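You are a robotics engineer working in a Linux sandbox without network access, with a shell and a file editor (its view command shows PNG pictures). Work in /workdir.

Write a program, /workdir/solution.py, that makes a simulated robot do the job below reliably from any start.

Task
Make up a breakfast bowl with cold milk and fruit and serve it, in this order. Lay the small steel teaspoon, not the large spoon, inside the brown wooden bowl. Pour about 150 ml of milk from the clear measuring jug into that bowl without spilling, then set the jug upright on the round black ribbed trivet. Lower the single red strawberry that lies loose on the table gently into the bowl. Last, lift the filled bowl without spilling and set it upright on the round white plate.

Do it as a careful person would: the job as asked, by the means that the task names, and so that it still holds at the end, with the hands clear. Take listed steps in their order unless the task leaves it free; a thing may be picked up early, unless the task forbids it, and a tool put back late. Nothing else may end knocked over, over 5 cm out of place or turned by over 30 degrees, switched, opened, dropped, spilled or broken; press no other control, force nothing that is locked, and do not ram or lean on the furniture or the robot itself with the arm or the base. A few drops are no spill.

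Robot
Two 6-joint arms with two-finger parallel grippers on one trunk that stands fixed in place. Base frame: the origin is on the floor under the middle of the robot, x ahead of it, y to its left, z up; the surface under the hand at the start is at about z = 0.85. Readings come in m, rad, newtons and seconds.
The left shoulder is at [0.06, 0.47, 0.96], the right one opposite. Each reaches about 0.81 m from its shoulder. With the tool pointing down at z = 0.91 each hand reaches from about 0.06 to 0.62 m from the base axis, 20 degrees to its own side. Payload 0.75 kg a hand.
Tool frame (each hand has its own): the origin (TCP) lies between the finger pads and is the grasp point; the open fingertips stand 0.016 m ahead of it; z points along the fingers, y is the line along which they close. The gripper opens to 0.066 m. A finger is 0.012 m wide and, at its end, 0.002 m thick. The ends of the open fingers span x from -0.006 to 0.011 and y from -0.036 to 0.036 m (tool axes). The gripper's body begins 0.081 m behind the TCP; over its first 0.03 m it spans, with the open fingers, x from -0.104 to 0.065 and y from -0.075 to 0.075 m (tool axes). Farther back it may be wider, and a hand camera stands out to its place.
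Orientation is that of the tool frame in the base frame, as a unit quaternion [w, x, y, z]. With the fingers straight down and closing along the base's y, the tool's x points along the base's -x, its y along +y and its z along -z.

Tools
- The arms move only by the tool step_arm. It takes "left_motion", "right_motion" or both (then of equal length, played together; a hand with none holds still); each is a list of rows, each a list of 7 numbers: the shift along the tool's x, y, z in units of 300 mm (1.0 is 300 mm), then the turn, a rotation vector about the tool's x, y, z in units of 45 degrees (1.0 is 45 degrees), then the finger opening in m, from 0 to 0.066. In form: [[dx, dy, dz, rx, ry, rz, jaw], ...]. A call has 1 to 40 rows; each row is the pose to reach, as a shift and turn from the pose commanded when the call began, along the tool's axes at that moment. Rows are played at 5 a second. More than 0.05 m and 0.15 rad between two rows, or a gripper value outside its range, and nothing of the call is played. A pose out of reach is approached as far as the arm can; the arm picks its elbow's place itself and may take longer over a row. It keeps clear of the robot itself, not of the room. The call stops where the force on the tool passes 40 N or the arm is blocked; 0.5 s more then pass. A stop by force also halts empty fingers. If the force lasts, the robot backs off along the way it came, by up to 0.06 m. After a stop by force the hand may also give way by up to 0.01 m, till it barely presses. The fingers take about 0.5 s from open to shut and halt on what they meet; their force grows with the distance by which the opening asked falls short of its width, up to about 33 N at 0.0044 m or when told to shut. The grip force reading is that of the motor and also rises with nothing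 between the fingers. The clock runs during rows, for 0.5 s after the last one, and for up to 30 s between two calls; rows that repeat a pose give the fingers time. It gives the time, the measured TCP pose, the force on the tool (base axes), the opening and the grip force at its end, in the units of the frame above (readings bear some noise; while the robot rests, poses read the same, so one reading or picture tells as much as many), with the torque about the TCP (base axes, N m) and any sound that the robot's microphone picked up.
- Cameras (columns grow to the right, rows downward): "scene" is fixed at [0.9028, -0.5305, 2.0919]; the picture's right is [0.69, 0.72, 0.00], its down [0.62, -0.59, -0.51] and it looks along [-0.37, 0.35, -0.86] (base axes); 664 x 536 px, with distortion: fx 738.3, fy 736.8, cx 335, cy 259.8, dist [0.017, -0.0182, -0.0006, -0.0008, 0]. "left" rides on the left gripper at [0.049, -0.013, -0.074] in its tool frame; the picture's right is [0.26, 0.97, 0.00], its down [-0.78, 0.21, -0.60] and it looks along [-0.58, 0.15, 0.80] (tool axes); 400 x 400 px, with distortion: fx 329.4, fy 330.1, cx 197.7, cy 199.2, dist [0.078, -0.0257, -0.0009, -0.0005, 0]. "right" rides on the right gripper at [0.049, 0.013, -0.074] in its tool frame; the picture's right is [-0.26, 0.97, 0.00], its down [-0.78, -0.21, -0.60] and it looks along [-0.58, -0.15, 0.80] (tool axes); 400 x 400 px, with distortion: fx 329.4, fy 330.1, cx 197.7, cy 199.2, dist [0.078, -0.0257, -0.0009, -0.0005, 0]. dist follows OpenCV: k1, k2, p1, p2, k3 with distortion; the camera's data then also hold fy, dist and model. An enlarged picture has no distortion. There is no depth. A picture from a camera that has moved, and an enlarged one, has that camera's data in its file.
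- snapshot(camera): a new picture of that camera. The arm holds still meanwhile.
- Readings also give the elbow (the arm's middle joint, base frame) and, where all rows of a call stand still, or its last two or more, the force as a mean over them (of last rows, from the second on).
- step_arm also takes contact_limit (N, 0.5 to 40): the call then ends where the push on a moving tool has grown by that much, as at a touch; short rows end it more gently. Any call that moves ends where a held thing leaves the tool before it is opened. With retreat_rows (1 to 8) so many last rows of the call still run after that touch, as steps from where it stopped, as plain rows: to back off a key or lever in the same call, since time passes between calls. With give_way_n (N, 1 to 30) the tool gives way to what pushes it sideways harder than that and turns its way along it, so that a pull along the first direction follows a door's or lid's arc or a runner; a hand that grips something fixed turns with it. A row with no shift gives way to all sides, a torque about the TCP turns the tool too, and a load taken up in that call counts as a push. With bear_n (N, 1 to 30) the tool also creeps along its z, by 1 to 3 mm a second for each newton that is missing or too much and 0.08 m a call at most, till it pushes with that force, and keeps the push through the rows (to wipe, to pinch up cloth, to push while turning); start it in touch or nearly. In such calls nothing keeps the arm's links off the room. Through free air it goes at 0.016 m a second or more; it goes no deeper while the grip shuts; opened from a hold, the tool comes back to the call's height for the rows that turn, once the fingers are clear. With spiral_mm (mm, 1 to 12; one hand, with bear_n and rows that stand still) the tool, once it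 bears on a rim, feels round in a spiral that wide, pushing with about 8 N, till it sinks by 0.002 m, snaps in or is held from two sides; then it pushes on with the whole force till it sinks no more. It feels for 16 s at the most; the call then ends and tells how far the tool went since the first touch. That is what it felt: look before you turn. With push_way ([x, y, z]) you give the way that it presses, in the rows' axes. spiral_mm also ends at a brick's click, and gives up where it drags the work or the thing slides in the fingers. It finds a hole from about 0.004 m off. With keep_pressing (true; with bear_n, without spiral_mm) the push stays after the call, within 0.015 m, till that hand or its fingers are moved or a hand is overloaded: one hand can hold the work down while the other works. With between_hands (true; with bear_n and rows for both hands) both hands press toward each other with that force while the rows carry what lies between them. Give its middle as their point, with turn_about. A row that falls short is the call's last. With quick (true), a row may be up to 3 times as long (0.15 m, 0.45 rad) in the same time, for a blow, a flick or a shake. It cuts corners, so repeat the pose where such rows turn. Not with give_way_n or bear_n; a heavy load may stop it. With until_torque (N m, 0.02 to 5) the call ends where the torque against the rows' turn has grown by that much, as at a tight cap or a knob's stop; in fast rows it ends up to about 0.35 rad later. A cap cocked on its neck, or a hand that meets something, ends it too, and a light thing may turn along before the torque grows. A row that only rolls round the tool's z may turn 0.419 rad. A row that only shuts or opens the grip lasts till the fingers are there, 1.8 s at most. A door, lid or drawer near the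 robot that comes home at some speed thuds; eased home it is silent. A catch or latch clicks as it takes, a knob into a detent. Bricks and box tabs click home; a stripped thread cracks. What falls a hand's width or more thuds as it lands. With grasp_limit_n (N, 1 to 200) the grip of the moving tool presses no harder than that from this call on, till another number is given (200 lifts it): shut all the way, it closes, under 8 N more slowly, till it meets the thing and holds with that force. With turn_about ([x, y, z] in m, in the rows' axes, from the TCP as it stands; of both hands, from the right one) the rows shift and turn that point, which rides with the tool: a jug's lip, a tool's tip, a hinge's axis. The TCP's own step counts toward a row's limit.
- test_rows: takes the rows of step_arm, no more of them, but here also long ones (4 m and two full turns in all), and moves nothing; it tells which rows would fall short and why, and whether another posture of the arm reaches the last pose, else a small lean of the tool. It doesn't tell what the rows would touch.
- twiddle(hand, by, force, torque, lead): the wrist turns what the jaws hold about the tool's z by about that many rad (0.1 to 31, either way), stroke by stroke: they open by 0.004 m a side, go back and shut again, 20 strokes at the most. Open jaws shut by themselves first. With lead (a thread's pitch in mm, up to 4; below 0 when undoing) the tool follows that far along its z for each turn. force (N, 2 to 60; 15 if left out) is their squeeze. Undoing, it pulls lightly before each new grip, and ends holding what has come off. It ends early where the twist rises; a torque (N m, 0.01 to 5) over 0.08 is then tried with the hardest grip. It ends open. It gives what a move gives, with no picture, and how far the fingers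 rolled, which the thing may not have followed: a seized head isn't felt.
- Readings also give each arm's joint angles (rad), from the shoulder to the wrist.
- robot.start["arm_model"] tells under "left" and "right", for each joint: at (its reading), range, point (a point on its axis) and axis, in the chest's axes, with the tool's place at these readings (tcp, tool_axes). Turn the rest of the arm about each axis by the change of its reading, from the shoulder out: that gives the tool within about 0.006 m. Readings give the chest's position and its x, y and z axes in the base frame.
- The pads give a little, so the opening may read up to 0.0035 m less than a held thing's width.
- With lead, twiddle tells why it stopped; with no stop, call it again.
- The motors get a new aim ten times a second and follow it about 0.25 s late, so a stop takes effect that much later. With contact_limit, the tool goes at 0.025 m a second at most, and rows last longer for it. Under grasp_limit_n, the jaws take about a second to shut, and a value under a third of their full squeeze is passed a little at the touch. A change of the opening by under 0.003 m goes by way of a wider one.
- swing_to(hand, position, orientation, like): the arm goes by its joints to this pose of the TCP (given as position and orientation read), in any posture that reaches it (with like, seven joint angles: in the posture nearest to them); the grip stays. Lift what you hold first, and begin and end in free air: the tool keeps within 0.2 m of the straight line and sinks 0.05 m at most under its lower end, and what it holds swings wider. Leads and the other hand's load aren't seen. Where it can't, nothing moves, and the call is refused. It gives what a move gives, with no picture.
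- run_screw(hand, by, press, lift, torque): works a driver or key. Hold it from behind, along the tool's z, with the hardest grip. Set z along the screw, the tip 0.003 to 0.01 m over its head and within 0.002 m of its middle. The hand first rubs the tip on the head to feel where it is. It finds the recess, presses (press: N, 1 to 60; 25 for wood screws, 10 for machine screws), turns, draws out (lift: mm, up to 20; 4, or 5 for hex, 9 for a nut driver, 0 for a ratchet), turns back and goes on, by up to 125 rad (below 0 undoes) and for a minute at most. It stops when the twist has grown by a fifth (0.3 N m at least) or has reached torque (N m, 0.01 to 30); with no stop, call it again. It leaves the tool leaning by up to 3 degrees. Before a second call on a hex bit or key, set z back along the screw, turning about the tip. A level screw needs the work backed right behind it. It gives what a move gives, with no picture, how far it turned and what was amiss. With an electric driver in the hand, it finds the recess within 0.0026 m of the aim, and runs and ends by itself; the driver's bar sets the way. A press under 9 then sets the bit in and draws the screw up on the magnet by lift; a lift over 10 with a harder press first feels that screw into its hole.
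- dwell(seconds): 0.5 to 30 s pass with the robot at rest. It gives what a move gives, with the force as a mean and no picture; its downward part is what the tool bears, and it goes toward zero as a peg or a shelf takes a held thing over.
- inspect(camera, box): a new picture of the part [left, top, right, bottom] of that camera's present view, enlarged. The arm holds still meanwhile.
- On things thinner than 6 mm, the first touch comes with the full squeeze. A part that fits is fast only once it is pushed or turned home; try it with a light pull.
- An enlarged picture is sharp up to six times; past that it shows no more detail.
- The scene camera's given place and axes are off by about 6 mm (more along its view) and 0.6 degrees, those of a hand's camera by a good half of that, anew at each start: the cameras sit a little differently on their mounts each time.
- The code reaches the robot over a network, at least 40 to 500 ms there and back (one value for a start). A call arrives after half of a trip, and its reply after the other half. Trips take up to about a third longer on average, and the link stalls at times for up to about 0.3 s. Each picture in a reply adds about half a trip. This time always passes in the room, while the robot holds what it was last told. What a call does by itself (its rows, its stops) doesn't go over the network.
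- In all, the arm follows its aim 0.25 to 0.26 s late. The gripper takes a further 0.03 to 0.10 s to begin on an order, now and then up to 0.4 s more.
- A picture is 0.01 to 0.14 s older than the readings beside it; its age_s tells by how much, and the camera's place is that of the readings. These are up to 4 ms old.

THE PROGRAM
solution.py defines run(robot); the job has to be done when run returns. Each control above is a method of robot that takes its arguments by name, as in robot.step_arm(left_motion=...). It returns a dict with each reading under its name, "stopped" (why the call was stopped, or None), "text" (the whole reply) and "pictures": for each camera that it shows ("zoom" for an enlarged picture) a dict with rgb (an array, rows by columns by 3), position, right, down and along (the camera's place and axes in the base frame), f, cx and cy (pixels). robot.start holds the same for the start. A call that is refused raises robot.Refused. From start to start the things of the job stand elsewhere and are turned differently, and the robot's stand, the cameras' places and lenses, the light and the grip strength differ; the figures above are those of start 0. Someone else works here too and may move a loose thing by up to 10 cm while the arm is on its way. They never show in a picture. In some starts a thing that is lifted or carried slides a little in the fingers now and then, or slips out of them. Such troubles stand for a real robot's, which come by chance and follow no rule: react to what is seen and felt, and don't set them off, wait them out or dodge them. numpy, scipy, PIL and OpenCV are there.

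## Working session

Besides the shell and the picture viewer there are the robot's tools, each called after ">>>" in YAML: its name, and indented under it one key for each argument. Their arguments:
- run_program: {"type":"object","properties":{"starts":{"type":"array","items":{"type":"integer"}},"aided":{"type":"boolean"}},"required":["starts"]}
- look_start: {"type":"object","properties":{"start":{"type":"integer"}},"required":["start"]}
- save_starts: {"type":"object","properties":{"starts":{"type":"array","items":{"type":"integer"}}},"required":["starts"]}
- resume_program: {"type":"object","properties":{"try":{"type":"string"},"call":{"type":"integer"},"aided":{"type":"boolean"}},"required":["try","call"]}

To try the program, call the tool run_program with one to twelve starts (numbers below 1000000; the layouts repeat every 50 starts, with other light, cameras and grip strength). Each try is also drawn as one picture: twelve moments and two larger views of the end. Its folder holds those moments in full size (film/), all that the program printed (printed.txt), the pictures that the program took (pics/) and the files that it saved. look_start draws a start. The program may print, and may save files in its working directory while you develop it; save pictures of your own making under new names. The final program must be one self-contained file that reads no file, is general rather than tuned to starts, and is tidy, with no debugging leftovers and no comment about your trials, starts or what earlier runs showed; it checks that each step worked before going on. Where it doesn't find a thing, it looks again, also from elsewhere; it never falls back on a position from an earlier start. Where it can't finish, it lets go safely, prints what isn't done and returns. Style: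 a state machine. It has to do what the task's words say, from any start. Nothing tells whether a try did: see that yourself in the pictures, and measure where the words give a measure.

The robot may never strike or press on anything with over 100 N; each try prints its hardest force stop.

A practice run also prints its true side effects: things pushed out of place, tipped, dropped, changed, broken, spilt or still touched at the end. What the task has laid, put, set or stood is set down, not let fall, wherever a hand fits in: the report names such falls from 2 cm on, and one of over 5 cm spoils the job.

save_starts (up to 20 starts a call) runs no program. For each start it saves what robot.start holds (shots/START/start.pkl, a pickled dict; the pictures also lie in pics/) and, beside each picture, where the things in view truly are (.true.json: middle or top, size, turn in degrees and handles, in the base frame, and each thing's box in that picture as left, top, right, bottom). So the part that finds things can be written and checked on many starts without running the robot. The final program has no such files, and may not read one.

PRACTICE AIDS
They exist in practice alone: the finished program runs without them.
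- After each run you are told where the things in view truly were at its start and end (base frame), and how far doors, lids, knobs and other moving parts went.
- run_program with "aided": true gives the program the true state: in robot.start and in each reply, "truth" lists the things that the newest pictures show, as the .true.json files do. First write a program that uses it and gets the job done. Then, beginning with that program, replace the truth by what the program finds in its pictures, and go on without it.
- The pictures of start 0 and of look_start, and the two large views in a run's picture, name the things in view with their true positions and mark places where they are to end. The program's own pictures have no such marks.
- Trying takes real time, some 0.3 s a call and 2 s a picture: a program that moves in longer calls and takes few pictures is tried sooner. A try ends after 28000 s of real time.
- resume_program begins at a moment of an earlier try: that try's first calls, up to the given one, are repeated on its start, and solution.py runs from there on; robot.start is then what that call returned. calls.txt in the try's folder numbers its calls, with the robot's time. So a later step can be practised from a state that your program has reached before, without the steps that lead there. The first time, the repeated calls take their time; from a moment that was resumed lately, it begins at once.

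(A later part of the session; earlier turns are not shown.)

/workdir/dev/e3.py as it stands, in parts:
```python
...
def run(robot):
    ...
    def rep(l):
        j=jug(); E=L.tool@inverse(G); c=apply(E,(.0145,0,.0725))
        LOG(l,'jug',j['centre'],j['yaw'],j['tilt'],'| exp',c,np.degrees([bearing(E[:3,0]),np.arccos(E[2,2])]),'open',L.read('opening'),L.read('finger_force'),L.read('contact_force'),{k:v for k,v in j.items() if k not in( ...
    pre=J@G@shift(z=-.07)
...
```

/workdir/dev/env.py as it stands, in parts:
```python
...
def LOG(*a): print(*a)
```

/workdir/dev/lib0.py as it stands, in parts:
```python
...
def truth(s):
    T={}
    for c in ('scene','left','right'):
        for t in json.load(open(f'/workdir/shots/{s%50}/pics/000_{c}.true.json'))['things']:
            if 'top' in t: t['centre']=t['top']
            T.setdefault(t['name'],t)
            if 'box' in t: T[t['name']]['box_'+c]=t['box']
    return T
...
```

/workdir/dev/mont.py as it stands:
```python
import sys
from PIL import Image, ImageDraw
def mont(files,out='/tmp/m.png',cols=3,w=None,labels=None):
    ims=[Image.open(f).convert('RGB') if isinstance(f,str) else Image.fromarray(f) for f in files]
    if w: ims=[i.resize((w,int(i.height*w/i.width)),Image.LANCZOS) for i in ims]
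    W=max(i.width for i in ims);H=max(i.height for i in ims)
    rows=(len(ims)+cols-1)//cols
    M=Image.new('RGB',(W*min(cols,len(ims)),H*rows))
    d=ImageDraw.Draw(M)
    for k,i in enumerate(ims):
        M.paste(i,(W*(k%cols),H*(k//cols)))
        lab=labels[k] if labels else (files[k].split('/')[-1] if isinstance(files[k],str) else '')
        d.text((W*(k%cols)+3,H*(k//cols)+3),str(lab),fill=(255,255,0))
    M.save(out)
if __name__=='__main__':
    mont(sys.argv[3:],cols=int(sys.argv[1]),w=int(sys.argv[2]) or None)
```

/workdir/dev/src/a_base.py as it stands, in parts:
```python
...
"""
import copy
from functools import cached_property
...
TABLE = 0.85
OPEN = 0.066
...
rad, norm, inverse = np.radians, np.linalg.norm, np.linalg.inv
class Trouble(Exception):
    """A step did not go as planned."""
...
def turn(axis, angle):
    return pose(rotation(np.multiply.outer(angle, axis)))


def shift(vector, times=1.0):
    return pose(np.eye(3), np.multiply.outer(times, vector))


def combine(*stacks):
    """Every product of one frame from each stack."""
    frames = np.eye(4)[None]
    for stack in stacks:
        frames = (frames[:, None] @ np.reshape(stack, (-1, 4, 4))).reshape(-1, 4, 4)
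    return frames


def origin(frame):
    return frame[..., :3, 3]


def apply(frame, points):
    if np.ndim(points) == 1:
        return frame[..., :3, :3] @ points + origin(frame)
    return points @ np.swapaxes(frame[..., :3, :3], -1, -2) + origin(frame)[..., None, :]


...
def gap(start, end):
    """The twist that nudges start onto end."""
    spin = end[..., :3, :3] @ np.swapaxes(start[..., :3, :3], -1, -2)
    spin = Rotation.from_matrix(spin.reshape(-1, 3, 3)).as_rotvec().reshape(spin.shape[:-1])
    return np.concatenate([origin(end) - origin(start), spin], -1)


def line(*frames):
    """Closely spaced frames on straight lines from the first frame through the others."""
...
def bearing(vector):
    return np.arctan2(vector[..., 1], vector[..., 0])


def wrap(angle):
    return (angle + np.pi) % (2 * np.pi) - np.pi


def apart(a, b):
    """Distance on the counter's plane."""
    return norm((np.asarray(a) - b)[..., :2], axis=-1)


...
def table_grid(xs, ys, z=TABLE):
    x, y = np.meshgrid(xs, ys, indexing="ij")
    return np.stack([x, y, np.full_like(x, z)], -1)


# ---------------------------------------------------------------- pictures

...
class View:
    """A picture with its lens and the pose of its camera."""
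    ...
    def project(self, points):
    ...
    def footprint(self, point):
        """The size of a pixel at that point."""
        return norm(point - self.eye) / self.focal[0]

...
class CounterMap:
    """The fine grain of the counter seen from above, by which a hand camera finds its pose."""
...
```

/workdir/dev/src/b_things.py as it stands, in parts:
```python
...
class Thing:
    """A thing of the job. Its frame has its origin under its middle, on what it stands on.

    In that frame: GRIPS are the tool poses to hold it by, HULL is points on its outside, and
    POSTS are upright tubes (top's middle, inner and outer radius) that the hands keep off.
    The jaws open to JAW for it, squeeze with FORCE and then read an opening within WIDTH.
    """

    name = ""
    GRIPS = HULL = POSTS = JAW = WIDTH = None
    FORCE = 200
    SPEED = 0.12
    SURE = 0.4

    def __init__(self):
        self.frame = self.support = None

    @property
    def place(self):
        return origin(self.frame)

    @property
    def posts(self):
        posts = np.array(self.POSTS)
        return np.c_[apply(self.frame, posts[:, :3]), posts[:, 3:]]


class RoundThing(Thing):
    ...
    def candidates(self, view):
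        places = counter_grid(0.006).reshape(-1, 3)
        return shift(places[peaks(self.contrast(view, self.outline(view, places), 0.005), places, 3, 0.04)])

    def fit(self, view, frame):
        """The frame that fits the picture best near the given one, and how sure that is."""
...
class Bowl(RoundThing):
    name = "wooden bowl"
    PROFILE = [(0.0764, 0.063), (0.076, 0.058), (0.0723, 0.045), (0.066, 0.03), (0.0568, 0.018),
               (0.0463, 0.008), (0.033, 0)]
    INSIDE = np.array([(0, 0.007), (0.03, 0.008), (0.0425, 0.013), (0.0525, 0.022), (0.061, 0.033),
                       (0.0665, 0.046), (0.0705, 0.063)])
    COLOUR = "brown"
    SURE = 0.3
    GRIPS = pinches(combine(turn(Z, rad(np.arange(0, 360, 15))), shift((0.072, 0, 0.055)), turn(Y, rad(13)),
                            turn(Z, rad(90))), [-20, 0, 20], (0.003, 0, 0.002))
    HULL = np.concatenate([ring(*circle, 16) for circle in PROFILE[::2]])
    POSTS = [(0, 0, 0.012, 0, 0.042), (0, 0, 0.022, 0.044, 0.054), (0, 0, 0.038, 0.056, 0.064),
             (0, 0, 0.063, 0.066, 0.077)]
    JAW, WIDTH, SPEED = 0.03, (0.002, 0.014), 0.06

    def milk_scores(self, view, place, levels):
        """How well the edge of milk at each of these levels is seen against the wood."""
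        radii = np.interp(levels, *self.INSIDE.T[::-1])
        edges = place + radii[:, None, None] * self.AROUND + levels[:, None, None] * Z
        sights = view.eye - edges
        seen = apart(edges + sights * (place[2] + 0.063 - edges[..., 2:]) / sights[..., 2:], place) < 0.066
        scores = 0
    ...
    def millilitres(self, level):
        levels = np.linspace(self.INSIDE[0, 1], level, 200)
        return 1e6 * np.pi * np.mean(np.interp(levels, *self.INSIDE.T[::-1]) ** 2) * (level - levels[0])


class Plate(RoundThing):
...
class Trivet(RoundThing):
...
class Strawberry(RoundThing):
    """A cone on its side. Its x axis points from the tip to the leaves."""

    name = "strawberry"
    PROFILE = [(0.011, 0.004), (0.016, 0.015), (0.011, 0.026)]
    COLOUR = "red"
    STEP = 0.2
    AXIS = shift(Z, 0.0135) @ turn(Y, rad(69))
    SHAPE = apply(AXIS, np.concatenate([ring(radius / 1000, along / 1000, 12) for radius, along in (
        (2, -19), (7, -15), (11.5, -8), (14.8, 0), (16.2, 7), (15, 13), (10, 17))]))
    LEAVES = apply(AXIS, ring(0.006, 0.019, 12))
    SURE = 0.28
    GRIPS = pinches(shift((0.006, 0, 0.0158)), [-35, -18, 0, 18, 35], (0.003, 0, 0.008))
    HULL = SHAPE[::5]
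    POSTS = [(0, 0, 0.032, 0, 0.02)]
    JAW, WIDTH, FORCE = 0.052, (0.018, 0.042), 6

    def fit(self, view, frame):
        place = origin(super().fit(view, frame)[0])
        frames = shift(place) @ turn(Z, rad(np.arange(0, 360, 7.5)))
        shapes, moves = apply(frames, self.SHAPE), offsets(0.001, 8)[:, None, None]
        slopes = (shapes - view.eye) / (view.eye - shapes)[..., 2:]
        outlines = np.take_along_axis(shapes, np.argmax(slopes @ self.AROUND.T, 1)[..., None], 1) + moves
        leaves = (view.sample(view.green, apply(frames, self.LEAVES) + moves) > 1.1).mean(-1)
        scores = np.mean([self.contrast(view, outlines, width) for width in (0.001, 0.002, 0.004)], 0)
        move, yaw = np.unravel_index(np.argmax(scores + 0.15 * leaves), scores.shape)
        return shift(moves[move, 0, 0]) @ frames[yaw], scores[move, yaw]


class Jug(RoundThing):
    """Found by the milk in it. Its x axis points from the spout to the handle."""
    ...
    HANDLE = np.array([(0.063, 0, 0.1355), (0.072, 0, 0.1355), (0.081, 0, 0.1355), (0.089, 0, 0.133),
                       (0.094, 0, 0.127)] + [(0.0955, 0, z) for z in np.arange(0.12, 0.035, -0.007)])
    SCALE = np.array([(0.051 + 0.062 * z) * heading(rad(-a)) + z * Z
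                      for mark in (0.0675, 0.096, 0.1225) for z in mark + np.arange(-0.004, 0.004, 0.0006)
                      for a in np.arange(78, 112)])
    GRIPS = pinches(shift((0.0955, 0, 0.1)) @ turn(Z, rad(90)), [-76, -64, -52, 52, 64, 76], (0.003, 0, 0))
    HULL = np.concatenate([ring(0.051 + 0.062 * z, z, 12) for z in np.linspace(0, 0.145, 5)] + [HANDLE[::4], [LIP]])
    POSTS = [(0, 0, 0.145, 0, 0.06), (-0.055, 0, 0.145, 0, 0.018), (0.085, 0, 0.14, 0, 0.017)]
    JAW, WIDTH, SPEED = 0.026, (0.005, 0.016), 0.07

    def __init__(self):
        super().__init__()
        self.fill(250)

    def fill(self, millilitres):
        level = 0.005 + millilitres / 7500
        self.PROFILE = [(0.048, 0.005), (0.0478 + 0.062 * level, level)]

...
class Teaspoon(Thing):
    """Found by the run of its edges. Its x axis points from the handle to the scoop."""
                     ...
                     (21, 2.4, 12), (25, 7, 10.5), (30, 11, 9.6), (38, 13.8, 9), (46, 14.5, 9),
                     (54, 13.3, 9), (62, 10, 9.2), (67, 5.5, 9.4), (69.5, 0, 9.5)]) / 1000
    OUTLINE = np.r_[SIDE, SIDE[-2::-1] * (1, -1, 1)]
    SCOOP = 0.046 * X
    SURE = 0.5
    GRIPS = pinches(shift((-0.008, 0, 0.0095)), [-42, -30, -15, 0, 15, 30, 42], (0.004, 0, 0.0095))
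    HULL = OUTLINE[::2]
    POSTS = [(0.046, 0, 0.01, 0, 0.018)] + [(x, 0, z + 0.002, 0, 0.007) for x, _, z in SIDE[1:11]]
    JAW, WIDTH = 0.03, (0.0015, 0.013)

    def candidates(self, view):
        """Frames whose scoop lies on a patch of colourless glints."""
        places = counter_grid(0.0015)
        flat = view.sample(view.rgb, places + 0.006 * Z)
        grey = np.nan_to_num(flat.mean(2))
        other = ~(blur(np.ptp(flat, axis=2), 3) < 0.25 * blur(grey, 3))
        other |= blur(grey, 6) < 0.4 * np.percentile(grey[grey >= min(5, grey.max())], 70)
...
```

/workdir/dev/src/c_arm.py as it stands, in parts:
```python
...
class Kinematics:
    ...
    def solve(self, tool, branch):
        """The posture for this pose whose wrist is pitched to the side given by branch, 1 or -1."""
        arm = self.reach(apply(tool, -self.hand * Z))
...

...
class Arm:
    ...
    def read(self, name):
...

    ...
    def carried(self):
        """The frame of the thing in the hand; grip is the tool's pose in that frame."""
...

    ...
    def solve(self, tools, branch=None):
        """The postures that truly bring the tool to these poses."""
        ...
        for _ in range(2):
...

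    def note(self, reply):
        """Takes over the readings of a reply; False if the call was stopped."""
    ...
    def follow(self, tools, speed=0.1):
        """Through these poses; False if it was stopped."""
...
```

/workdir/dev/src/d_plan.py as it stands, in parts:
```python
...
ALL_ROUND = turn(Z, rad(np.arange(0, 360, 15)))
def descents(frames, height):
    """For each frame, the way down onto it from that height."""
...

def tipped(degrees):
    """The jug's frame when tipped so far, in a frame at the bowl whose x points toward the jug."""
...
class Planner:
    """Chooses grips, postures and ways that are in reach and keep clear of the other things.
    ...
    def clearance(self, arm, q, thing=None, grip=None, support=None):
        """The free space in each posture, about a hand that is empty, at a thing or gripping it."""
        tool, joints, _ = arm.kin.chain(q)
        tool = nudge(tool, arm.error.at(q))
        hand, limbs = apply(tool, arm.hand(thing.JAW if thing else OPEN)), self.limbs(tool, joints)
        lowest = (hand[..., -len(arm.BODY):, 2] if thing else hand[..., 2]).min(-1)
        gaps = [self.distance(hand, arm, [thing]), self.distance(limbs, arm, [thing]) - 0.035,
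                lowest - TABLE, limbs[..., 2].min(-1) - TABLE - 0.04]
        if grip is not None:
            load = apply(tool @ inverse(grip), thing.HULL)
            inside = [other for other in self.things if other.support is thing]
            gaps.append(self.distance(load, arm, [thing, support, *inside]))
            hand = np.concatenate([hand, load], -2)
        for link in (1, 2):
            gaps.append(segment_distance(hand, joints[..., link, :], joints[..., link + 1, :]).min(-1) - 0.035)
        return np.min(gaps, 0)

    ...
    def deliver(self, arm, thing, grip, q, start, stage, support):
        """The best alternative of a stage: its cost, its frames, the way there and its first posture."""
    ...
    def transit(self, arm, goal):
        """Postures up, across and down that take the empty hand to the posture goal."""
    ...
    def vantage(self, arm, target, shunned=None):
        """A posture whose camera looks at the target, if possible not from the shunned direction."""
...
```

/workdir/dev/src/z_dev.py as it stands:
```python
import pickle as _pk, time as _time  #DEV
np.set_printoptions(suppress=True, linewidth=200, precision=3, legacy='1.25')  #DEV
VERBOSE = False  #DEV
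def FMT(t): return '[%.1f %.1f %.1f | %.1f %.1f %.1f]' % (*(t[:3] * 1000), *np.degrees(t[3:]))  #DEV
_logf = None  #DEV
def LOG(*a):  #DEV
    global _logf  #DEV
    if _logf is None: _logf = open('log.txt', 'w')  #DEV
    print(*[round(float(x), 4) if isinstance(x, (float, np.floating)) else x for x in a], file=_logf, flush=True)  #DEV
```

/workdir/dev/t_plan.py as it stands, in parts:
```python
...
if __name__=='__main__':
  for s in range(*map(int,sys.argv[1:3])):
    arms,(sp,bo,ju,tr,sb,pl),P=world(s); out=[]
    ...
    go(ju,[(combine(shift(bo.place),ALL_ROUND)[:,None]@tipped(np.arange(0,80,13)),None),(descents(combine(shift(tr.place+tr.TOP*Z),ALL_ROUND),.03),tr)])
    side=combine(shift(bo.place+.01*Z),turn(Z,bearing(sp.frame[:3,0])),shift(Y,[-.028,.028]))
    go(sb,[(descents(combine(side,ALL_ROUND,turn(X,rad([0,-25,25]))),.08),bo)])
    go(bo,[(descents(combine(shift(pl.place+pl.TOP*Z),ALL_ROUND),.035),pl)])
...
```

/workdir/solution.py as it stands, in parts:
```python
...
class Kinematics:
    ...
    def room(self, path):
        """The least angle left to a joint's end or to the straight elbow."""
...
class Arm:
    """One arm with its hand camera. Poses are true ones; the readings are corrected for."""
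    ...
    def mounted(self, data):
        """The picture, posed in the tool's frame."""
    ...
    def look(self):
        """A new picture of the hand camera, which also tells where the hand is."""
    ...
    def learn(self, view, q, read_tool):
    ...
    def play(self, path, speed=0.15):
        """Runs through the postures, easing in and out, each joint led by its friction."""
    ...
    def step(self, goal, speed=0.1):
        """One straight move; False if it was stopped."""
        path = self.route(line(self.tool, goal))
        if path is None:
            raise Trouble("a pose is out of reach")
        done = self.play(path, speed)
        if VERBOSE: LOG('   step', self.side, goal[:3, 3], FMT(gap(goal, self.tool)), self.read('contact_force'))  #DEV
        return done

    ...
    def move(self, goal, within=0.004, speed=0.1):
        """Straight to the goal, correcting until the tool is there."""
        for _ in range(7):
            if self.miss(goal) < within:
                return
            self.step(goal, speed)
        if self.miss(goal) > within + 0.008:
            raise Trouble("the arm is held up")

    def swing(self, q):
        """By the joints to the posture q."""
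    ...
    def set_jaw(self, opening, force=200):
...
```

```bash
cd /workdir && python3 - <<'E'
s=open('dev/src/d_plan.py').read()
s=s.replace("inside = [other for other in self.things if other.support is thing]","inside = [other for other in self.things if other.support and other.support in (thing, support)]")
s=s.replace("""        hand, limbs = apply(tool, arm.hand(thing.JAW if thing else OPEN)), self.limbs(tool, joints)
""","""        jaw = OPEN if thing is None else thing.JAWS[grip is not None]
        hand, limbs = apply(tool, arm.hand(jaw)), self.limbs(tool, joints)
""")
open('dev/src/d_plan.py','w').write(s)
s=open('dev/src/b_things.py').read()
s=s.replace("The jaws open to JAW for it, squeeze with FORCE and then read an opening within WIDTH.","JAWS are the openings to take and to leave it; held with FORCE, its width reads within WIDTH.")
s=s.replace("POSTS = JAW = WIDTH","POSTS = JAWS = WIDTH").replace("JAW, WIDTH, SPEED = 0.03,","JAWS, WIDTH, SPEED = (0.03, 0.026),").replace("JAW, WIDTH, FORCE = 0.052,","JAWS, WIDTH, FORCE = (0.054, 0.042),")
s=s.replace("JAW, WIDTH, SPEED = 0.026,","JAWS, WIDTH, SPEED = (0.026, 0.025),").replace("JAW, WIDTH = 0.03,","JAWS, WIDTH = (0.03, 0.022),")
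open('dev/src/b_things.py','w').write(s)
s=open('dev/t_plan.py').read()
s=s.replace("shift(Y,[-.028,.028]))","shift([(-.01,.028,0),(-.01,-.028,0)]))").replace("ALL_ROUND,turn(X,rad([0,-25,25]))),.08)","shift(Z,.015),ALL_ROUND[::2],turn(X,rad([0,-25,25])),shift((-.005,0,-.015))),.08)")
open('dev/t_plan.py','w').write(s)
E
(python3 dev/t_plan.py 0 25 > /tmp/p1.txt 2>&1 & python3 dev/t_plan.py 25 50 > /tmp/p2.txt 2>&1; wait); cat /tmp/p1.txt | cut -d'|' -f3 | tr '\n' ';'; tail -5 /tmp/p1.txt; cat /tmp/p2.txt
```

```text
 strawberry NONE ; strawberry NONE ; strawberry NONE ; strawberry NONE ; strawberry NONE ; strawberry NONE ; strawberry NONE ; strawberry NONE ; strawberry NONE ; strawberry NONE ; strawberry NONE ; strawberry NONE ; strawberry NONE ; strawberry NONE ; strawberry NONE ; strawberry NONE ; strawberry NONE ; strawberry NONE ; strawberry NONE ; strawberry NONE ; strawberry NONE ; strawberry NONE ; strawberry NONE ; strawberry NONE ; strawberry NONE ;20 tea r1 c0.2 lean0 h[121] 0s | jug l1 c1.1 lean52 h[40, 48] 3s | strawberry NONE | woo r1 c0.2 lean13 h[44] 2s
21 tea r1 c0.6 lean15 h[121] 0s | jug l-1 c0.9 lean64 h[40, 48] 2s | strawberry NONE | woo r1 c0.2 lean13 h[44] 2s
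22 tea r1 c0.3 lean0 h[121] 1s | jug l1 c0.7 lean52 h[40, 48] 1s | strawberry NONE | woo r1 c0.2 lean13 h[44] 3s
23 tea r1 c0.7 lean0 h[121] 0s | jug l1 c1.1 lean52 h[40, 48] 1s | strawberry NONE | woo r1 c0.2 lean13 h[44] 3s
24 tea l1 c0.4 lean15 h[121] 1s | jug l1 c0.8 lean64 h[40, 48] 2s | strawberry NONE | woo r1 c0.2 lean13 h[44] 2s
25 tea l1 c1.8 lean15 h[121] 0s | jug l1 c0.9 lean64 h[40, 48] 2s | strawberry NONE | woo r1 c1.0 lean23 h[44] 1s
26 tea r1 c0.6 lean15 h[121] 0s | jug l1 c1.5 lean52 h[40, 108] 2s | strawberry NONE | woo r1 c0.2 lean13 h[44] 2s
27 tea l1 c0.2 lean15 h[121] 1s | jug l-1 c2.3 lean64 h[40, 48] 2s | strawberry NONE | woo r1 c0.2 lean13 h[44] 3s
28 tea r1 c0.4 lean15 h[121] 0s | jug l1 c1.4 lean52 h[40, 108] 1s | strawberry NONE | woo r1 c0.2 lean13 h[44] 2s
29 tea r1 c3.1 lean15 h[121] 1s | jug l1 c1.8 lean52 h[100, 108] 3s | strawberry NONE | woo r1 c0.2 lean13 h[44] 2s
30 tea r1 c0.3 lean15 h[121] 0s | jug l1 c2.7 lean64 h[40, 48] 1s | strawberry NONE | woo r1 c0.2 lean13 h[44] 2s
31 tea r1 c0.3 lean0 h[121] 1s | jug l1 c0.7 lean52 h[40, 48] 1s | strawberry NONE | woo r1 c0.2 lean13 h[44] 2s
32 tea l1 c0.3 lean15 h[121] 1s | jug l1 c0.7 lean52 h[40, 48] 1s | strawberry NONE | woo r1 c0.2 lean13 h[44] 2s
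33 tea l1 c0.3 lean0 h[121] 1s | jug l1 c0.9 lean52 h[40, 48] 1s | strawberry NONE | woo r1 c0.2 lean13 h[44] 1s
34 tea r1 c0.2 lean0 h[121] 0s | jug l-1 c2.6 lean64 h[40, 48] 1s | strawberry NONE | woo r1 c0.2 lean13 h[44] 2s
35 tea l1 c0.3 lean15 h[121] 0s | jug l1 c0.8 lean52 h[40, 48] 1s | strawberry NONE | woo r1 c0.2 lean13 h[44] 2s
36 tea r1 c0.4 lean15 h[121] 0s | jug l-1 c1.6 lean76 h[40, 48] 1s | strawberry NONE | woo r1 c0.2 lean13 h[44] 2s
37 tea r1 c0.2 lean0 h[121] 1s | jug l-1 c1.8 lean76 h[40, 48] 1s | strawberry NONE | woo r1 c0.2 lean13 h[44] 2s
38 tea l1 c0.3 lean15 h[121] 1s | jug l1 c1.0 lean64 h[40, 47] 1s | strawberry NONE | woo r1 c0.2 lean13 h[44] 2s
39 tea r1 c0.3 lean15 h[121] 0s | jug l1 c1.0 lean52 h[40, 48] 3s | strawberry NONE | woo r1 c0.4 lean13 h[64] 2s
40 tea r1 c0.3 lean15 h[121] 0s | jug l1 c1.3 lean52 h[40, 108] 3s | strawberry NONE | woo r1 c0.2 lean13 h[44] 3s
41 tea l1 c0.6 lean15 h[121] 0s | jug l1 c0.9 lean64 h[40, 48] 2s | strawberry NONE | wooden bowl NONE
42 tea l1 c0.1 lean0 h[121] 0s | jug l1 c0.8 lean52 h[40, 48] 1s | strawberry NONE | woo r1 c0.2 lean13 h[44] 2s
43 tea r1 c0.4 lean15 h[121] 1s | jug l1 c1.2 lean76 h[40, 48] 1s | strawberry NONE | woo r1 c0.2 lean13 h[44] 2s
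44 tea r1 c0.5 lean15 h[121] 0s | jug l1 c2.1 lean76 h[40, 48] 1s | strawberry NONE | woo r1 c0.2 lean13 h[44] 2s
45 tea r1 c0.4 lean0 h[121] 1s | jug l1 c0.9 lean64 h[40, 48] 3s | strawberry NONE | woo r1 c0.2 lean13 h[44] 2s
46 tea r1 c0.3 lean15 h[121] 0s | jug l1 c1.0 lean52 h[40, 48] 1s | strawberry NONE | woo r1 c0.2 lean13 h[44] 3s
47 tea l1 c0.1 lean0 h[121] 1s | jug l1 c0.7 lean52 h[40, 48] 1s | strawberry NONE | woo r1 c0.2 lean13 h[44] 2s
48 tea r1 c0.3 lean15 h[121] 1s | jug l1 c0.9 lean64 h[40, 48] 4s | strawberry NONE | woo r1 c0.2 lean13 h[44] 3s
49 tea r1 c0.3 lean0 h[121] 0s | jug l1 c1.4 lean52 h[40, 48] 3s | strawberry NONE | woo r1 c0.2 lean13 h[44] 3s
```

```bash
cd /workdir && python3 - <<'E'
import sys; sys.path.insert(0,'dev')
from lib0 import *
d=sorted((round(float(np.hypot(*(np.array(truth(s)['wooden bowl']['centre'][:2])-[.06,-.47]))),3),s,truth(s)['wooden bowl']['centre'][:2]) for s in range(50)); print(d[-6:])
s=open('dev/t_plan.py').read()
s=s.replace("(-.01,.028,0),(-.01,-.028,0)","(-.003,.028,0),(-.003,-.028,0)").replace("range(*map(int,sys.argv[1:3]))","eval(sys.argv[1])")
open('dev/t_plan.py','w').write(s)
s=open('dev/src/b_things.py').read()
s=s.replace("rad(np.arange(0, 360, 15))), shift((0.072","rad(np.arange(0, 360, 20))), shift((0.072").replace("[-20, 0, 20], (0.003","[-36, -18, 0, 18, 36], (0.003")
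open('dev/src/b_things.py','w').write(s)
E
(python3 dev/t_plan.py 0,1,2,3,29 > /tmp/p1.txt 2>&1 & python3 dev/t_plan.py 41,25,17,39 > /tmp/p2.txt 2>&1; wait); cat /tmp/p1.txt /tmp/p2.txt
```

```text
[(0.656, 33, [0.45, 0.057]), (0.66, 36, [0.568, -0.048]), (0.662, 28, [0.519, 0.007]), (0.667, 11, [0.561, -0.03]), (0.703, 25, [0.557, 0.027]), (0.72, 41, [0.571, 0.037])]
0 tea l1 c0.3 lean0 h[121] 1s | jug l1 c0.7 lean52 h[40, 48] 1s | strawberry NONE | woo r1 c0.2 lean13 h[44] 3s
1 tea l1 c1.4 lean15 h[121] 1s | jug l1 c1.3 lean52 h[40, 108] 2s | strawberry NONE | woo r1 c0.2 lean13 h[44] 3s
2 tea l1 c0.3 lean15 h[121] 1s | jug l1 c0.7 lean52 h[40, 48] 1s | str r1 c2.8 lean0 h[90] 1s | woo r1 c0.2 lean22 h[44] 4s
3 tea r1 c0.2 lean15 h[121] 1s | jug l1 c0.8 lean52 h[40, 48] 0s | str r1 c2.6 lean18 h[90] 0s | woo r1 c0.2 lean13 h[44] 4s
29 tea r1 c3.1 lean15 h[121] 1s | jug l1 c1.8 lean52 h[100, 108] 4s | strawberry NONE | woo r1 c0.2 lean13 h[44] 3s
41 tea l1 c0.6 lean15 h[121] 0s | jug l1 c0.9 lean64 h[40, 48] 3s | strawberry NONE | woo r1 c0.4 lean38 h[44] 2s
25 tea l1 c1.8 lean15 h[121] 0s | jug l1 c0.9 lean64 h[40, 48] 3s | strawberry NONE | woo r1 c0.5 lean38 h[44] 3s
17 tea r1 c1.2 lean15 h[121] 1s | jug l1 c1.1 lean52 h[40, 108] 3s | strawberry NONE | woo r1 c0.2 lean13 h[44] 3s
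39 tea r1 c0.3 lean15 h[121] 1s | jug l1 c1.0 lean52 h[40, 48] 4s | strawberry NONE | woo r1 c0.4 lean13 h[44] 4s
```

```bash
cd /workdir && sed -i 's/\[-35, -18, 0, 18, 35\], (0.003, 0, 0.008))/[-35, -18, 0, 18, 35], (0.004, 0, 0.01))/' dev/src/b_things.py && sed -i 's/bo.place+.01\*Z/bo.place+.016*Z/; s/turn(X,rad(\[0,-25,25\]))/turn(X,rad([0,-15,15,-30,30]))/' dev/t_plan.py && (python3 dev/t_plan.py 0,1,2,3,29 > /tmp/p1.txt 2>&1 & python3 dev/t_plan.py 41,25,17,39 > /tmp/p2.txt 2>&1; wait); cat /tmp/p1.txt /tmp/p2.txt | cut -d'|' -f3
cat > dev/src/e_job.py <<'E'


# ---------------------------------------------------------------- the job

class State(Enum):
    SURVEY = "look over the counter"
    TAKE_SPOON = "pick up the teaspoon"
    LAY_SPOON = "lay the teaspoon in the bowl"
    TAKE_JUG = "pick up the jug"
    POUR = "pour the milk"
    STAND_JUG = "set the jug on the trivet"
    TAKE_BERRY = "pick up the strawberry"
    LOWER_BERRY = "lower the strawberry into the bowl"
    TAKE_BOWL = "lift the bowl"
    SERVE = "set the bowl on the plate"
    CLEAR = "draw the hands back"
    DONE = "done"


class Breakfast:
    """The state machine. Each state's method does its step, checks it and returns the next state."""

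    PORTION = 150
    TRIES = 6

    def __init__(self, robot):
        self.robot = robot
        readings = dict(robot.start)
        self.arms = [Arm(robot, side, readings) for side in ("left", "right")]
        self.things = Bowl(), Plate(), Trivet(), Jug(), Strawberry(), Teaspoon()
        self.bowl, self.plate, self.trivet, self.jug, self.berry, self.spoon = self.things
        self.planner = Planner(self.arms, self.things)
        self.overview = View(robot.start["pictures"]["scene"])
        self.arm = self.arms[0]
        self.poured = 0

    def run(self):
        state, troubles = State.SURVEY, Counter()
        while state is not State.DONE:
            LOG('==', state.name, self.arm.readings['time'], 'cpu', _time.process_time())  #DEV
            try:
                state = getattr(self, state.name.lower())()
            except (Trouble, self.robot.Refused) as trouble:
                print(f"While trying to {state.value}: {trouble}.")
                LOG('TROUBLE', trouble)  #DEV
                troubles[state] += 1
                if troubles[state] >= self.TRIES:
                    return self.give_up(state)
        print(f"Breakfast is served, with about {self.poured:.0f} ml of milk.")

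    def give_up(self, state):
        for step in (self.put_aside, self.let_go, self.clear):
            try:
                step()
            except (Trouble, self.robot.Refused) as trouble:
                print(f"While giving up: {trouble}.")
        states = list(State)
        print("Not done: " + "; ".join(left.value for left in states[states.index(state):-2] or [state]) + ".")

    # -- the states

    def survey(self):
        first = [(arm, arm.mounted(self.robot.snapshot(camera=arm.side)["pictures"][arm.side]), arm.q, arm.read_tool)
                 for arm in self.arms]
        self.clear()
        counter = CounterMap([self.zoom(place, 0.24) for place in table_grid([0.36, 0.72], [-0.34, 0, 0.36]).reshape(-1, 3)])
        for arm, *sighting in first:
            arm.counter = counter
            arm.learn(*sighting)
        return State.TAKE_SPOON

    def take_spoon(self):
        self.find(self.bowl, self.spoon)
        self.take(self.spoon, self.spoon_stage())
        return State.LAY_SPOON

    def lay_spoon(self):
        if not self.arm.load:
            return State.TAKE_SPOON
        self.arm.move(self.bring(self.spoon_stage, self.bowl)[-1] @ self.arm.grip, 0.002, 0.05)
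        self.let_go(self.bowl)
        self.zoom(self.bowl.place)  #DEV
        return State.TAKE_JUG

    def take_jug(self):
        self.find(self.bowl, self.trivet, self.jug)
        self.take(self.jug, *[self.pouring_stage()] * self.thirsty(), self.trivet_stage())
        return State.POUR if self.thirsty() else State.STAND_JUG

    def pour(self):
        if not self.arm.load:
            return State.TAKE_JUG
        arm, watcher = self.arm, self.idle_arm
        spot = self.bring(self.pouring_stage, self.bowl)[0] @ inverse(tipped(0))
        self.look_from_above(watcher, self.bowl.place, spot[:3, 0])

        def tip(start, end, speed):
            arm.follow(spot @ tipped(np.linspace(start, end, 2 + int(abs(end - start) / 4))[1:]) @ arm.grip, speed)

        angle = 50
        tip(0, angle, 0.09)
        arm.move(spot @ tipped(angle) @ arm.grip)
        while self.thirsty() and angle < 85:
            tip(50, angle, 0.05)
            while self.poured < self.PORTION - 8 and angle < 85:
                step = np.interp(self.poured, [0, 90, 125], [1.5, 1.2, 0.6])
                tip(angle, angle + step, 0.05)
                angle += step
                self.measure_milk(watcher)
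                LOG('   pour', angle, np.degrees(np.arccos(arm.carried[2, 2])), 'ml', self.poured, 't', arm.readings['time'], TRUE(self.jug, arm.carried))  #DEV
            tip(angle, 50, 0.15)
            arm.note(self.robot.dwell(seconds=3))
            self.measure_milk(watcher)
            LOG('   settled', self.poured)  #DEV
        tip(50, 0, 0.09)
        self.jug.fill(250 - self.poured)
        self.travel(watcher, watcher.parked)
        if self.thirsty():
            raise Trouble("too little milk came")
        return State.STAND_JUG

    def stand_jug(self):
        if not self.arm.load:
            return State.TAKE_JUG
        self.set_down(self.bring(self.trivet_stage, self.trivet)[-1])
        self.let_go(self.trivet)
        self.find(self.jug)
        return State.TAKE_BERRY

    def take_berry(self):
        self.find(self.bowl, self.berry)
        self.take(self.berry, self.berry_stage())
        return State.LOWER_BERRY

    def lower_berry(self):
        if not self.arm.load:
            return State.TAKE_BERRY
        self.arm.move(self.bring(self.berry_stage, self.bowl)[-1] @ self.arm.grip, 0.002, 0.04)
        self.let_go(self.bowl)
        self.zoom(self.bowl.place)  #DEV
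        return State.TAKE_BOWL

    def take_bowl(self):
        self.find(self.plate, self.bowl)
        self.take(self.bowl, self.plate_stage())
        return State.SERVE

    def serve(self):
        if not self.arm.load:
            return State.TAKE_BOWL
        self.set_down(self.bring(self.plate_stage, self.plate)[-1])
        self.let_go(self.plate)
        self.find(self.bowl)
        return State.CLEAR

    def clear(self):
        for arm in self.arms:
            self.travel(arm, arm.parked)
        return State.DONE

    # -- where things are to go

    def thirsty(self):
        return bool(self.poured < self.PORTION - 10)

    def spoon_stage(self):
        leaning = shift((-0.072, 0, 0.066)) @ turn(Y, rad(27)) @ shift((0.05, 0, -0.002))
        frames = combine(shift(self.bowl.place), ALL_ROUND, leaning, turn(X, rad([0, -15, 15])))
        return descents(frames, 0.08), self.bowl

    def pouring_stage(self):
        return combine(shift(self.bowl.place), ALL_ROUND)[:, None] @ tipped(np.arange(0, 80, 13)), None

    def trivet_stage(self):
        return descents(combine(shift(self.trivet.place + Trivet.TOP * Z), ALL_ROUND), 0.03), self.trivet

    def berry_stage(self):
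        beside_spoon = combine(shift(self.bowl.place), turn(Z, bearing(self.spoon.frame[:3, 0])),
                               shift([(-0.003, 0.028, 0.031), (-0.003, -0.028, 0.031)]))
        frames = combine(beside_spoon, ALL_ROUND[::2], turn(X, rad([0, -15, 15, -30, 30])), shift((-0.005, 0, -0.015)))
        return descents(frames, 0.08), self.bowl

    def plate_stage(self):
        return descents(combine(shift(self.plate.place + Plate.TOP * Z), ALL_ROUND), 0.035), self.plate

    # -- seeing

    @property
    def idle_arm(self):
        return self.arms[self.arm is self.arms[0]]

    def zoom(self, place, radius=0.13):
        """An enlarged picture of the scene around that place."""
        middle, half = self.overview.project(place), radius / self.overview.footprint(place)
        size = np.array(self.overview.rgb.shape[1::-1])
        box = np.r_[np.clip(middle - half, 0, size - 60), np.clip(middle + half, 60, size)]
        reply = self.robot.inspect(camera="scene", box=box.astype(int).tolist())
        KEEP('zoom', View(reply["pictures"]["zoom"]), reply)  #DEV
        return View(reply["pictures"]["zoom"])

    def refit(self, thing, guess, view=None):
        """Takes over the thing's frame if it is surely seen near the guess."""
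        frame, sure = thing.fit(view or self.zoom(apply(guess, thing.POSTS[0][2] / 2 * Z)), guess)
        LOG('   fit', thing.name, 'hand' if view else 'scene', sure, origin(frame), FMT(gap(guess, frame)), TRUE(thing, frame))  #DEV
        if sure > thing.SURE:
            thing.frame = frame
        return sure > thing.SURE

    def spot(self, thing, view, enlarge):
        """Seeks the thing where it was last seen, then all over the picture."""
        close = None if enlarge else view
        if thing.frame is not None and self.refit(thing, thing.frame, close):
            return True
        return any(self.refit(thing, guess, close) for guess in thing.candidates(view))

    def glance(self, *wanted):
        """Brings the loose things up to date from the scene camera; returns the wanted ones not seen."""
        view, missing = View(self.robot.snapshot(camera="scene")["pictures"]["scene"]), []
        for thing in self.things:
            if thing not in wanted:
                if thing.support or thing is self.arm.load:
                    continue
                if thing.frame is not None:
                    frame, sure = thing.fit(view, thing.frame)
                    if sure > 0.8 * thing.SURE and apart(origin(frame), thing.place) < 0.008:
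                        continue
            if not self.spot(thing, view, True) and thing in wanted:
                missing.append(thing)
        return missing

    def look_from_above(self, arm, place, shunned=None):
        posture = self.planner.vantage(arm, place, shunned)
        if posture is not None:
            self.travel(arm, posture)
        return arm.look()

    def find(self, *wanted):
        """Finds these things, with the hand cameras where the scene camera does not show them."""
        for thing in self.glance(*wanted):
            places = [thing.place] if thing.frame is not None else []
            places += list(table_grid([0.33, 0.55], [-0.01, 0.24, -0.26]).reshape(-1, 3))
            for place in places:
                arm = self.idle_arm if self.arm.load else self.arms[int(place[1] < 0)]
                found = self.spot(thing, self.look_from_above(arm, place), False)
                self.travel(arm, arm.parked)
                if found:
                    break
            else:
                raise Trouble(f"the {thing.name} is not to be seen")

    def recheck(self, thing, arm):
        """Has a last look at the thing, with the hand camera if that shows it; True if it is still there."""
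        before = thing.frame
        seen = self.refit(thing, before, arm.look()) or self.refit(thing, before)
        return seen and apart(thing.place, origin(before)) < 0.015 and abs(gap(before, thing.frame)[5]) < 0.35

    def measure_milk(self, watcher):
        levels, scores = np.arange(0.009, 0.05, 0.0002), 0
        for view in (self.zoom(self.bowl.place + 0.04 * Z, 0.1), watcher.look()):
            frame, sure = self.bowl.fit(view, self.bowl.frame)
            if sure > self.bowl.SURE:
                scores = scores + self.bowl.milk_scores(view, origin(frame), levels)
                _s = self.bowl.milk_scores(view, origin(frame), levels); LOG('      milk', sure, _s.max(), levels[_s.argmax()])  #DEV
        if np.max(scores) > 0.3:
            self.poured = self.bowl.millilitres(levels[np.argmax(scores)])

    # -- handling

    def travel(self, arm, goal):
        """Takes the empty hand to a posture, over whatever is in between."""
        for _ in range(3):
            if np.abs(arm.q - goal).max() < 0.08:
                return
            up, across, down = self.planner.transit(arm, goal)
            if np.abs(across[:, 4]).min() > 0.15:
                arm.play(np.r_[up, across, down])
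            elif arm.play(up) and arm.swing(across[-1]):
                arm.play(down)
        raise Trouble("the arm is held up")

    def take(self, thing, *stages):
        """Grips the thing in a way that suits the stages to come, and lifts it."""
        self.clear()
        cost, arm, grip, posture = self.planner.take(thing, stages)
        if arm is None:
            raise Trouble(f"there is no way to hold the {thing.name} that will do")
        LOG('   plan', cost, arm.side, 'lean', np.degrees(np.arccos(-grip[2, 2])), 'cam up', grip[2, 0], posture)  #DEV
        self.arm = arm
        self.travel(arm, posture)
        try:
            if not self.recheck(thing, arm):
                raise Trouble(f"the {thing.name} is no longer where it was")
            arm.set_jaw(thing.JAWS[0])
            arm.move(thing.frame @ grip @ shift(Z, -0.035), 0.002, 0.06)
            arm.look()
            arm.move(thing.frame @ grip, 0.0015, 0.04)
            arm.look(); LOG('   at grasp', FMT(gap(thing.frame @ grip, arm.tool)), TRUE(thing, thing.frame))  #DEV
            width = arm.set_jaw(0, thing.FORCE)
            LOG('   width', width, arm.read('finger_force'))  #DEV
            if not thing.WIDTH[0] < width < thing.WIDTH[1]:
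                arm.set_jaw(thing.JAWS[0])
                raise Trouble(f"the fingers did not close on the {thing.name}")
        except Trouble:
            self.withdraw()
            raise
        arm.load, arm.grip = thing, inverse(thing.frame) @ arm.tool
        arm.grip = arm.grip @ shift(Y, origin(inverse(arm.grip) @ grip)[1])
        arm.move(shift(Z, LIFT) @ arm.tool, 0.005, 0.04)
        self.zoom(thing.place); arm.look(); LOG('   lifted', TRUE(thing, arm.carried), arm.read('opening'))  #DEV

    def bring(self, stage, target):
        """Carries the held thing to the start of the stage, wherever its target now is."""
        arm, thing = self.arm, self.arm.load
        self.glance(target)
        cost, frames, way, _ = self.planner.deliver(arm, thing, arm.grip, arm.q, arm.carried, *stage())
        if frames is None:
            raise Trouble(f"there is no way to the {target.name}")
        LOG('   carry', cost)  #DEV
        arm.play(way, thing.SPEED)
        arm.move(frames[0] @ arm.grip, 0.006, thing.SPEED)
        before = target.place
        if not self.recheck(target, arm):
            self.find(target)
        if apart(target.place, before) > 0.015:
            raise Trouble(f"the {target.name} has moved")
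        self.zoom(origin(arm.carried)); LOG('   brought', TRUE(thing, arm.carried), arm.read('opening'))  #DEV
        return shift(target.place - before) @ frames

    def set_down(self, frame):
        """Lowers the held thing until what is under it keeps the hand from sinking."""
        arm, unmet = self.arm, 0
        goal = frame @ arm.grip
        arm.move(shift(Z, 0.012) @ goal, 0.003, 0.04)
        for _ in range(16):
            height = origin(arm.tool)[2]
            arm.follow((shift(Z, height - 0.004 - goal[2, 3]) @ goal)[None], 0.03)
            unmet = max(0, unmet + 0.003 - height + origin(arm.tool)[2])
            LOG('      down', FMT(gap(goal, arm.tool)), unmet, arm.read('contact_force'))  #DEV
            if unmet > 0.008:
                break
        self.zoom(origin(frame)); LOG('   down', TRUE(arm.load, arm.carried))  #DEV

    def let_go(self, support=None):
        arm, thing = self.arm, self.arm.load
        if thing:
            thing.frame, thing.support = arm.carried, support
            if hasattr(support, "TOP"):
                thing.frame = shift((*thing.place[:2], TABLE + support.TOP)) @ turn(Z, bearing(thing.frame[:3, 0]))
            tool = arm.tool
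            arm.set_jaw(thing.JAWS[1])
            self.zoom(thing.place); LOG('   opened', FMT(gap(tool, arm.tool)), TRUE(thing, thing.frame))  #DEV
            self.withdraw(tool)

    def withdraw(self, tool=None):
        """Backs the empty hand off along its fingers and takes it out of the way."""
        arm = self.arm
        tool = arm.tool if tool is None else tool
        for back in (0.02, APPROACH):
            tools = line(arm.tool, tool @ shift(Z, -back))
            if arm.kin.room(arm.solve(tools)) > -0.09:
                arm.follow(tools, 0.06)
        self.travel(arm, arm.parked)
        arm.set_jaw(OPEN)

    def put_aside(self):
        pass


def run(robot):
    try:  #DEV
        Breakfast(robot).run()  #DEV
    finally:  #DEV
        DUMP()  #DEV
    return  #DEV
    Breakfast(robot).run()
E
cat >> dev/src/z_dev.py <<'E'
_kept, _true = [], {}  #DEV
def KEEP(kind, view, reply, tool=None):  #DEV
    for t in reply.get('truth', []):  #DEV
        if 'centre' in t: _true[t['name']] = t  #DEV
    _kept.append(dict(kind=kind, jpg=cv2.imencode('.png', view.rgb.astype(np.uint8))[1], pose=view.pose, focal=view.focal, centre=view.centre, dist=view.dist, truth=dict(_true), tool=tool))  #DEV
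def TRUE(thing, frame):  #DEV
    t = _true.get({'jug': 'measuring jug', 'plate': 'side plate'}.get(thing.name, thing.name))  #DEV
    if not t: return '#%d' % (len(_kept) - 1)  #DEV
    c = apply(frame, np.array({'jug': (.0145, 0, .0725), 'wooden bowl': (0, 0, .0315), 'teaspoon': (0, 0, .007), 'strawberry': (0, 0, .013), 'plate': (0, 0, .01), 'trivet': (0, 0, .009)}[thing.name]))  #DEV
    return '#%d true-est [%.0f %.0f %.0f] yaw %.0f tilt %s/%.1f' % (len(_kept) - 1, *((t['centre'] - c) * 1000), np.degrees(wrap(rad(t['yaw']) - bearing(frame[:3, 0]))), t['tilt'], np.degrees(np.arccos(min(1, frame[2, 2]))))  #DEV
def DUMP(): _pk.dump(_kept, open('views.pkl', 'wb'))  #DEV
E
sed -i 's/^import copy$/import copy\nfrom collections import Counter\nfrom enum import Enum/' dev/src/a_base.py
cat > dev/build.sh <<'E'
cd /workdir; if [ "$1" = final ]; then cat dev/src/[a-y]*.py | grep -v '#DEV' > solution.py; else cat dev/src/*.py > solution.py; fi; python3 -c "import ast;ast.parse(open('solution.py').read())"; python3 -m pyflakes solution.py 2>/dev/null; wc -l solution.py
E
cat >> dev/env.py <<'E'
def views(run):
    out=[]
    for d in pickle.load(open(glob.glob(f'/workdir/runs/{run}/views.pkl')[0],'rb')):
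        v=View.__new__(View); v.rgb=cv2.imdecode(d.pop('jpg'),1).astype(np.float32); v.__dict__.update(d); out.append(v)
    return out
E
cat > dev/show.py <<'E'
import sys,pickle,glob,cv2; sys.path.insert(0,'/workdir/dev')
from mont import mont
ims=[];lab=[]
for a in sys.argv[3:]:
    run,idx=a.split(':'); D=pickle.load(open(glob.glob(f'/workdir/runs/{run}/views.pkl')[0],'rb'))
    for i in eval('['+idx+']'): ims.append(cv2.imdecode(D[i]['jpg'],1)); lab.append(f'{run} #{i}')
mont(ims,cols=int(sys.argv[1]),w=int(sys.argv[2]),labels=lab)
E
sh dev/build.sh; df -h /workdir | tail -1
```

```text
 str r1 c2.6 lean18 h[96] 1s 
 strawberry NONE 
 str r1 c2.8 lean18 h[96] 1s 
 str r1 c2.1 lean18 h[96] 0s 
 str r1 c2.5 lean18 h[96] 0s 
 strawberry NONE 
 strawberry NONE 
 strawberry NONE 
 str r1 c3.3 lean0 h[96] 1s 
1463 solution.py
/dev/vda        252G  2.0G   80G   3% /
```

>>> run_program:
  starts: [2,5]
  aided: true

```text
start 2: the program ran to its end; ended at 288 s after 159 calls; force stops 0; side effects: none; picture: runs/011_start2/film.png
truly, at the start (base frame, m): teaspoon middle [0.281, -0.039, 0.857], turned 108.0 degrees; wooden bowl middle [0.446, -0.044, 0.882], turned -82.0 degrees; measuring jug middle [0.336, 0.186, 0.922], turned 22.0 degrees; trivet top [0.59, 0.282, 0.868], turned -173.0 degrees; strawberry middle [0.271, -0.3, 0.863], turned 163.0 degrees; side plate middle [0.42, -0.261, 0.86], turned 95.0 degrees; trivet middle [0.59, 0.282, 0.859], turned -173.0 degrees
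truly, at the end (base frame, m): teaspoon middle [0.458, -0.064, 0.893], turned 119.0 degrees; wooden bowl middle [0.446, -0.044, 0.882], turned -82.0 degrees; measuring jug middle [0.419, 0.162, 0.922], turned 6.0 degrees; trivet top [0.59, 0.282, 0.868], turned -173.0 degrees; strawberry middle [0.271, -0.3, 0.863], turned 163.0 degrees; side plate middle [0.42, -0.261, 0.86], turned 95.0 degrees
truly, parts that move: kitchen scale tare button slides from 0 (shut) to 2 (open) mm: -0 at the start, -0 to -0 on the way, -0 at the end; left hot plate heat dial turns from 210 (shut) to 0 (open) degrees: 210 at the start, 210 to 210 on the way, 210 at the end
While trying to pick up the teaspoon: the arm is held up.
While trying to pour the milk: the jug slipped out of the fingers.
While trying to pick up the jug: the jug is no longer where it was.
While trying to pick up the jug: the jug is no longer where it was.
While trying to pick up the jug: the jug is no longer where it was.
While trying to pick up the jug: the jug is no longer where it was.
While trying to pick up the jug: the jug is no longer where it was.
While trying to pick up the jug: the jug is no longer where it was.
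Not done: pick up the jug; pour the milk; set the jug on the trivet; pick up the strawberry; lower the strawberry into the bowl; lift the bowl; set the bowl on the plate.

start 5: the program ran to its end; ended at 417 s after 307 calls; force stops 0; side effects: none; picture: runs/011_start5/film.png
truly, at the start (base frame, m): teaspoon middle [0.345, -0.006, 0.857], turned 117.0 degrees; wooden bowl middle [0.495, 0.006, 0.882], turned 2.0 degrees; measuring jug middle [0.387, 0.31, 0.922], turned -8.0 degrees; trivet top [0.67, 0.288, 0.868], turned 154.0 degrees; strawberry middle [0.294, -0.257, 0.863], turned 112.0 degrees; side plate middle [0.47, -0.247, 0.86], turned 150.0 degrees
truly, at the end (base frame, m): teaspoon middle [0.484, -0.258, 0.899], turned 122.0 degrees; wooden bowl middle [0.471, -0.24, 0.888], turned -8.0 degrees; measuring jug middle [0.688, 0.298, 0.94], turned 62.0 degrees; trivet top [0.67, 0.288, 0.868], turned 154.0 degrees; strawberry middle [0.45, -0.262, 0.879], turned 34.0 degrees; side plate middle [0.47, -0.247, 0.86], turned 150.0 degrees
truly, parts that move: kitchen scale tare button slides from 0 (shut) to 2 (open) mm: -0 at the start, -0 to -0 on the way, -0 at the end; left hot plate heat dial turns from 210 (shut) to 0 (open) degrees: 210 at the start, 210 to 210 on the way, 210 at the end; right hot plate heat dial turns from 210 (shut) to 0 (open) degrees: 210 at the start, 210 to 210 on the way, 210 at the end; dial turns from 0 (shut) to 355 (open) degrees: 0 at the start, 0 to 0 on the way, 0 at the end
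While trying to pick up the teaspoon: the fingers did not close on the teaspoon.
While trying to lay the teaspoon in the bowl: the teaspoon slipped out of the fingers.
Breakfast is served, with about 168 ml of milk.
```

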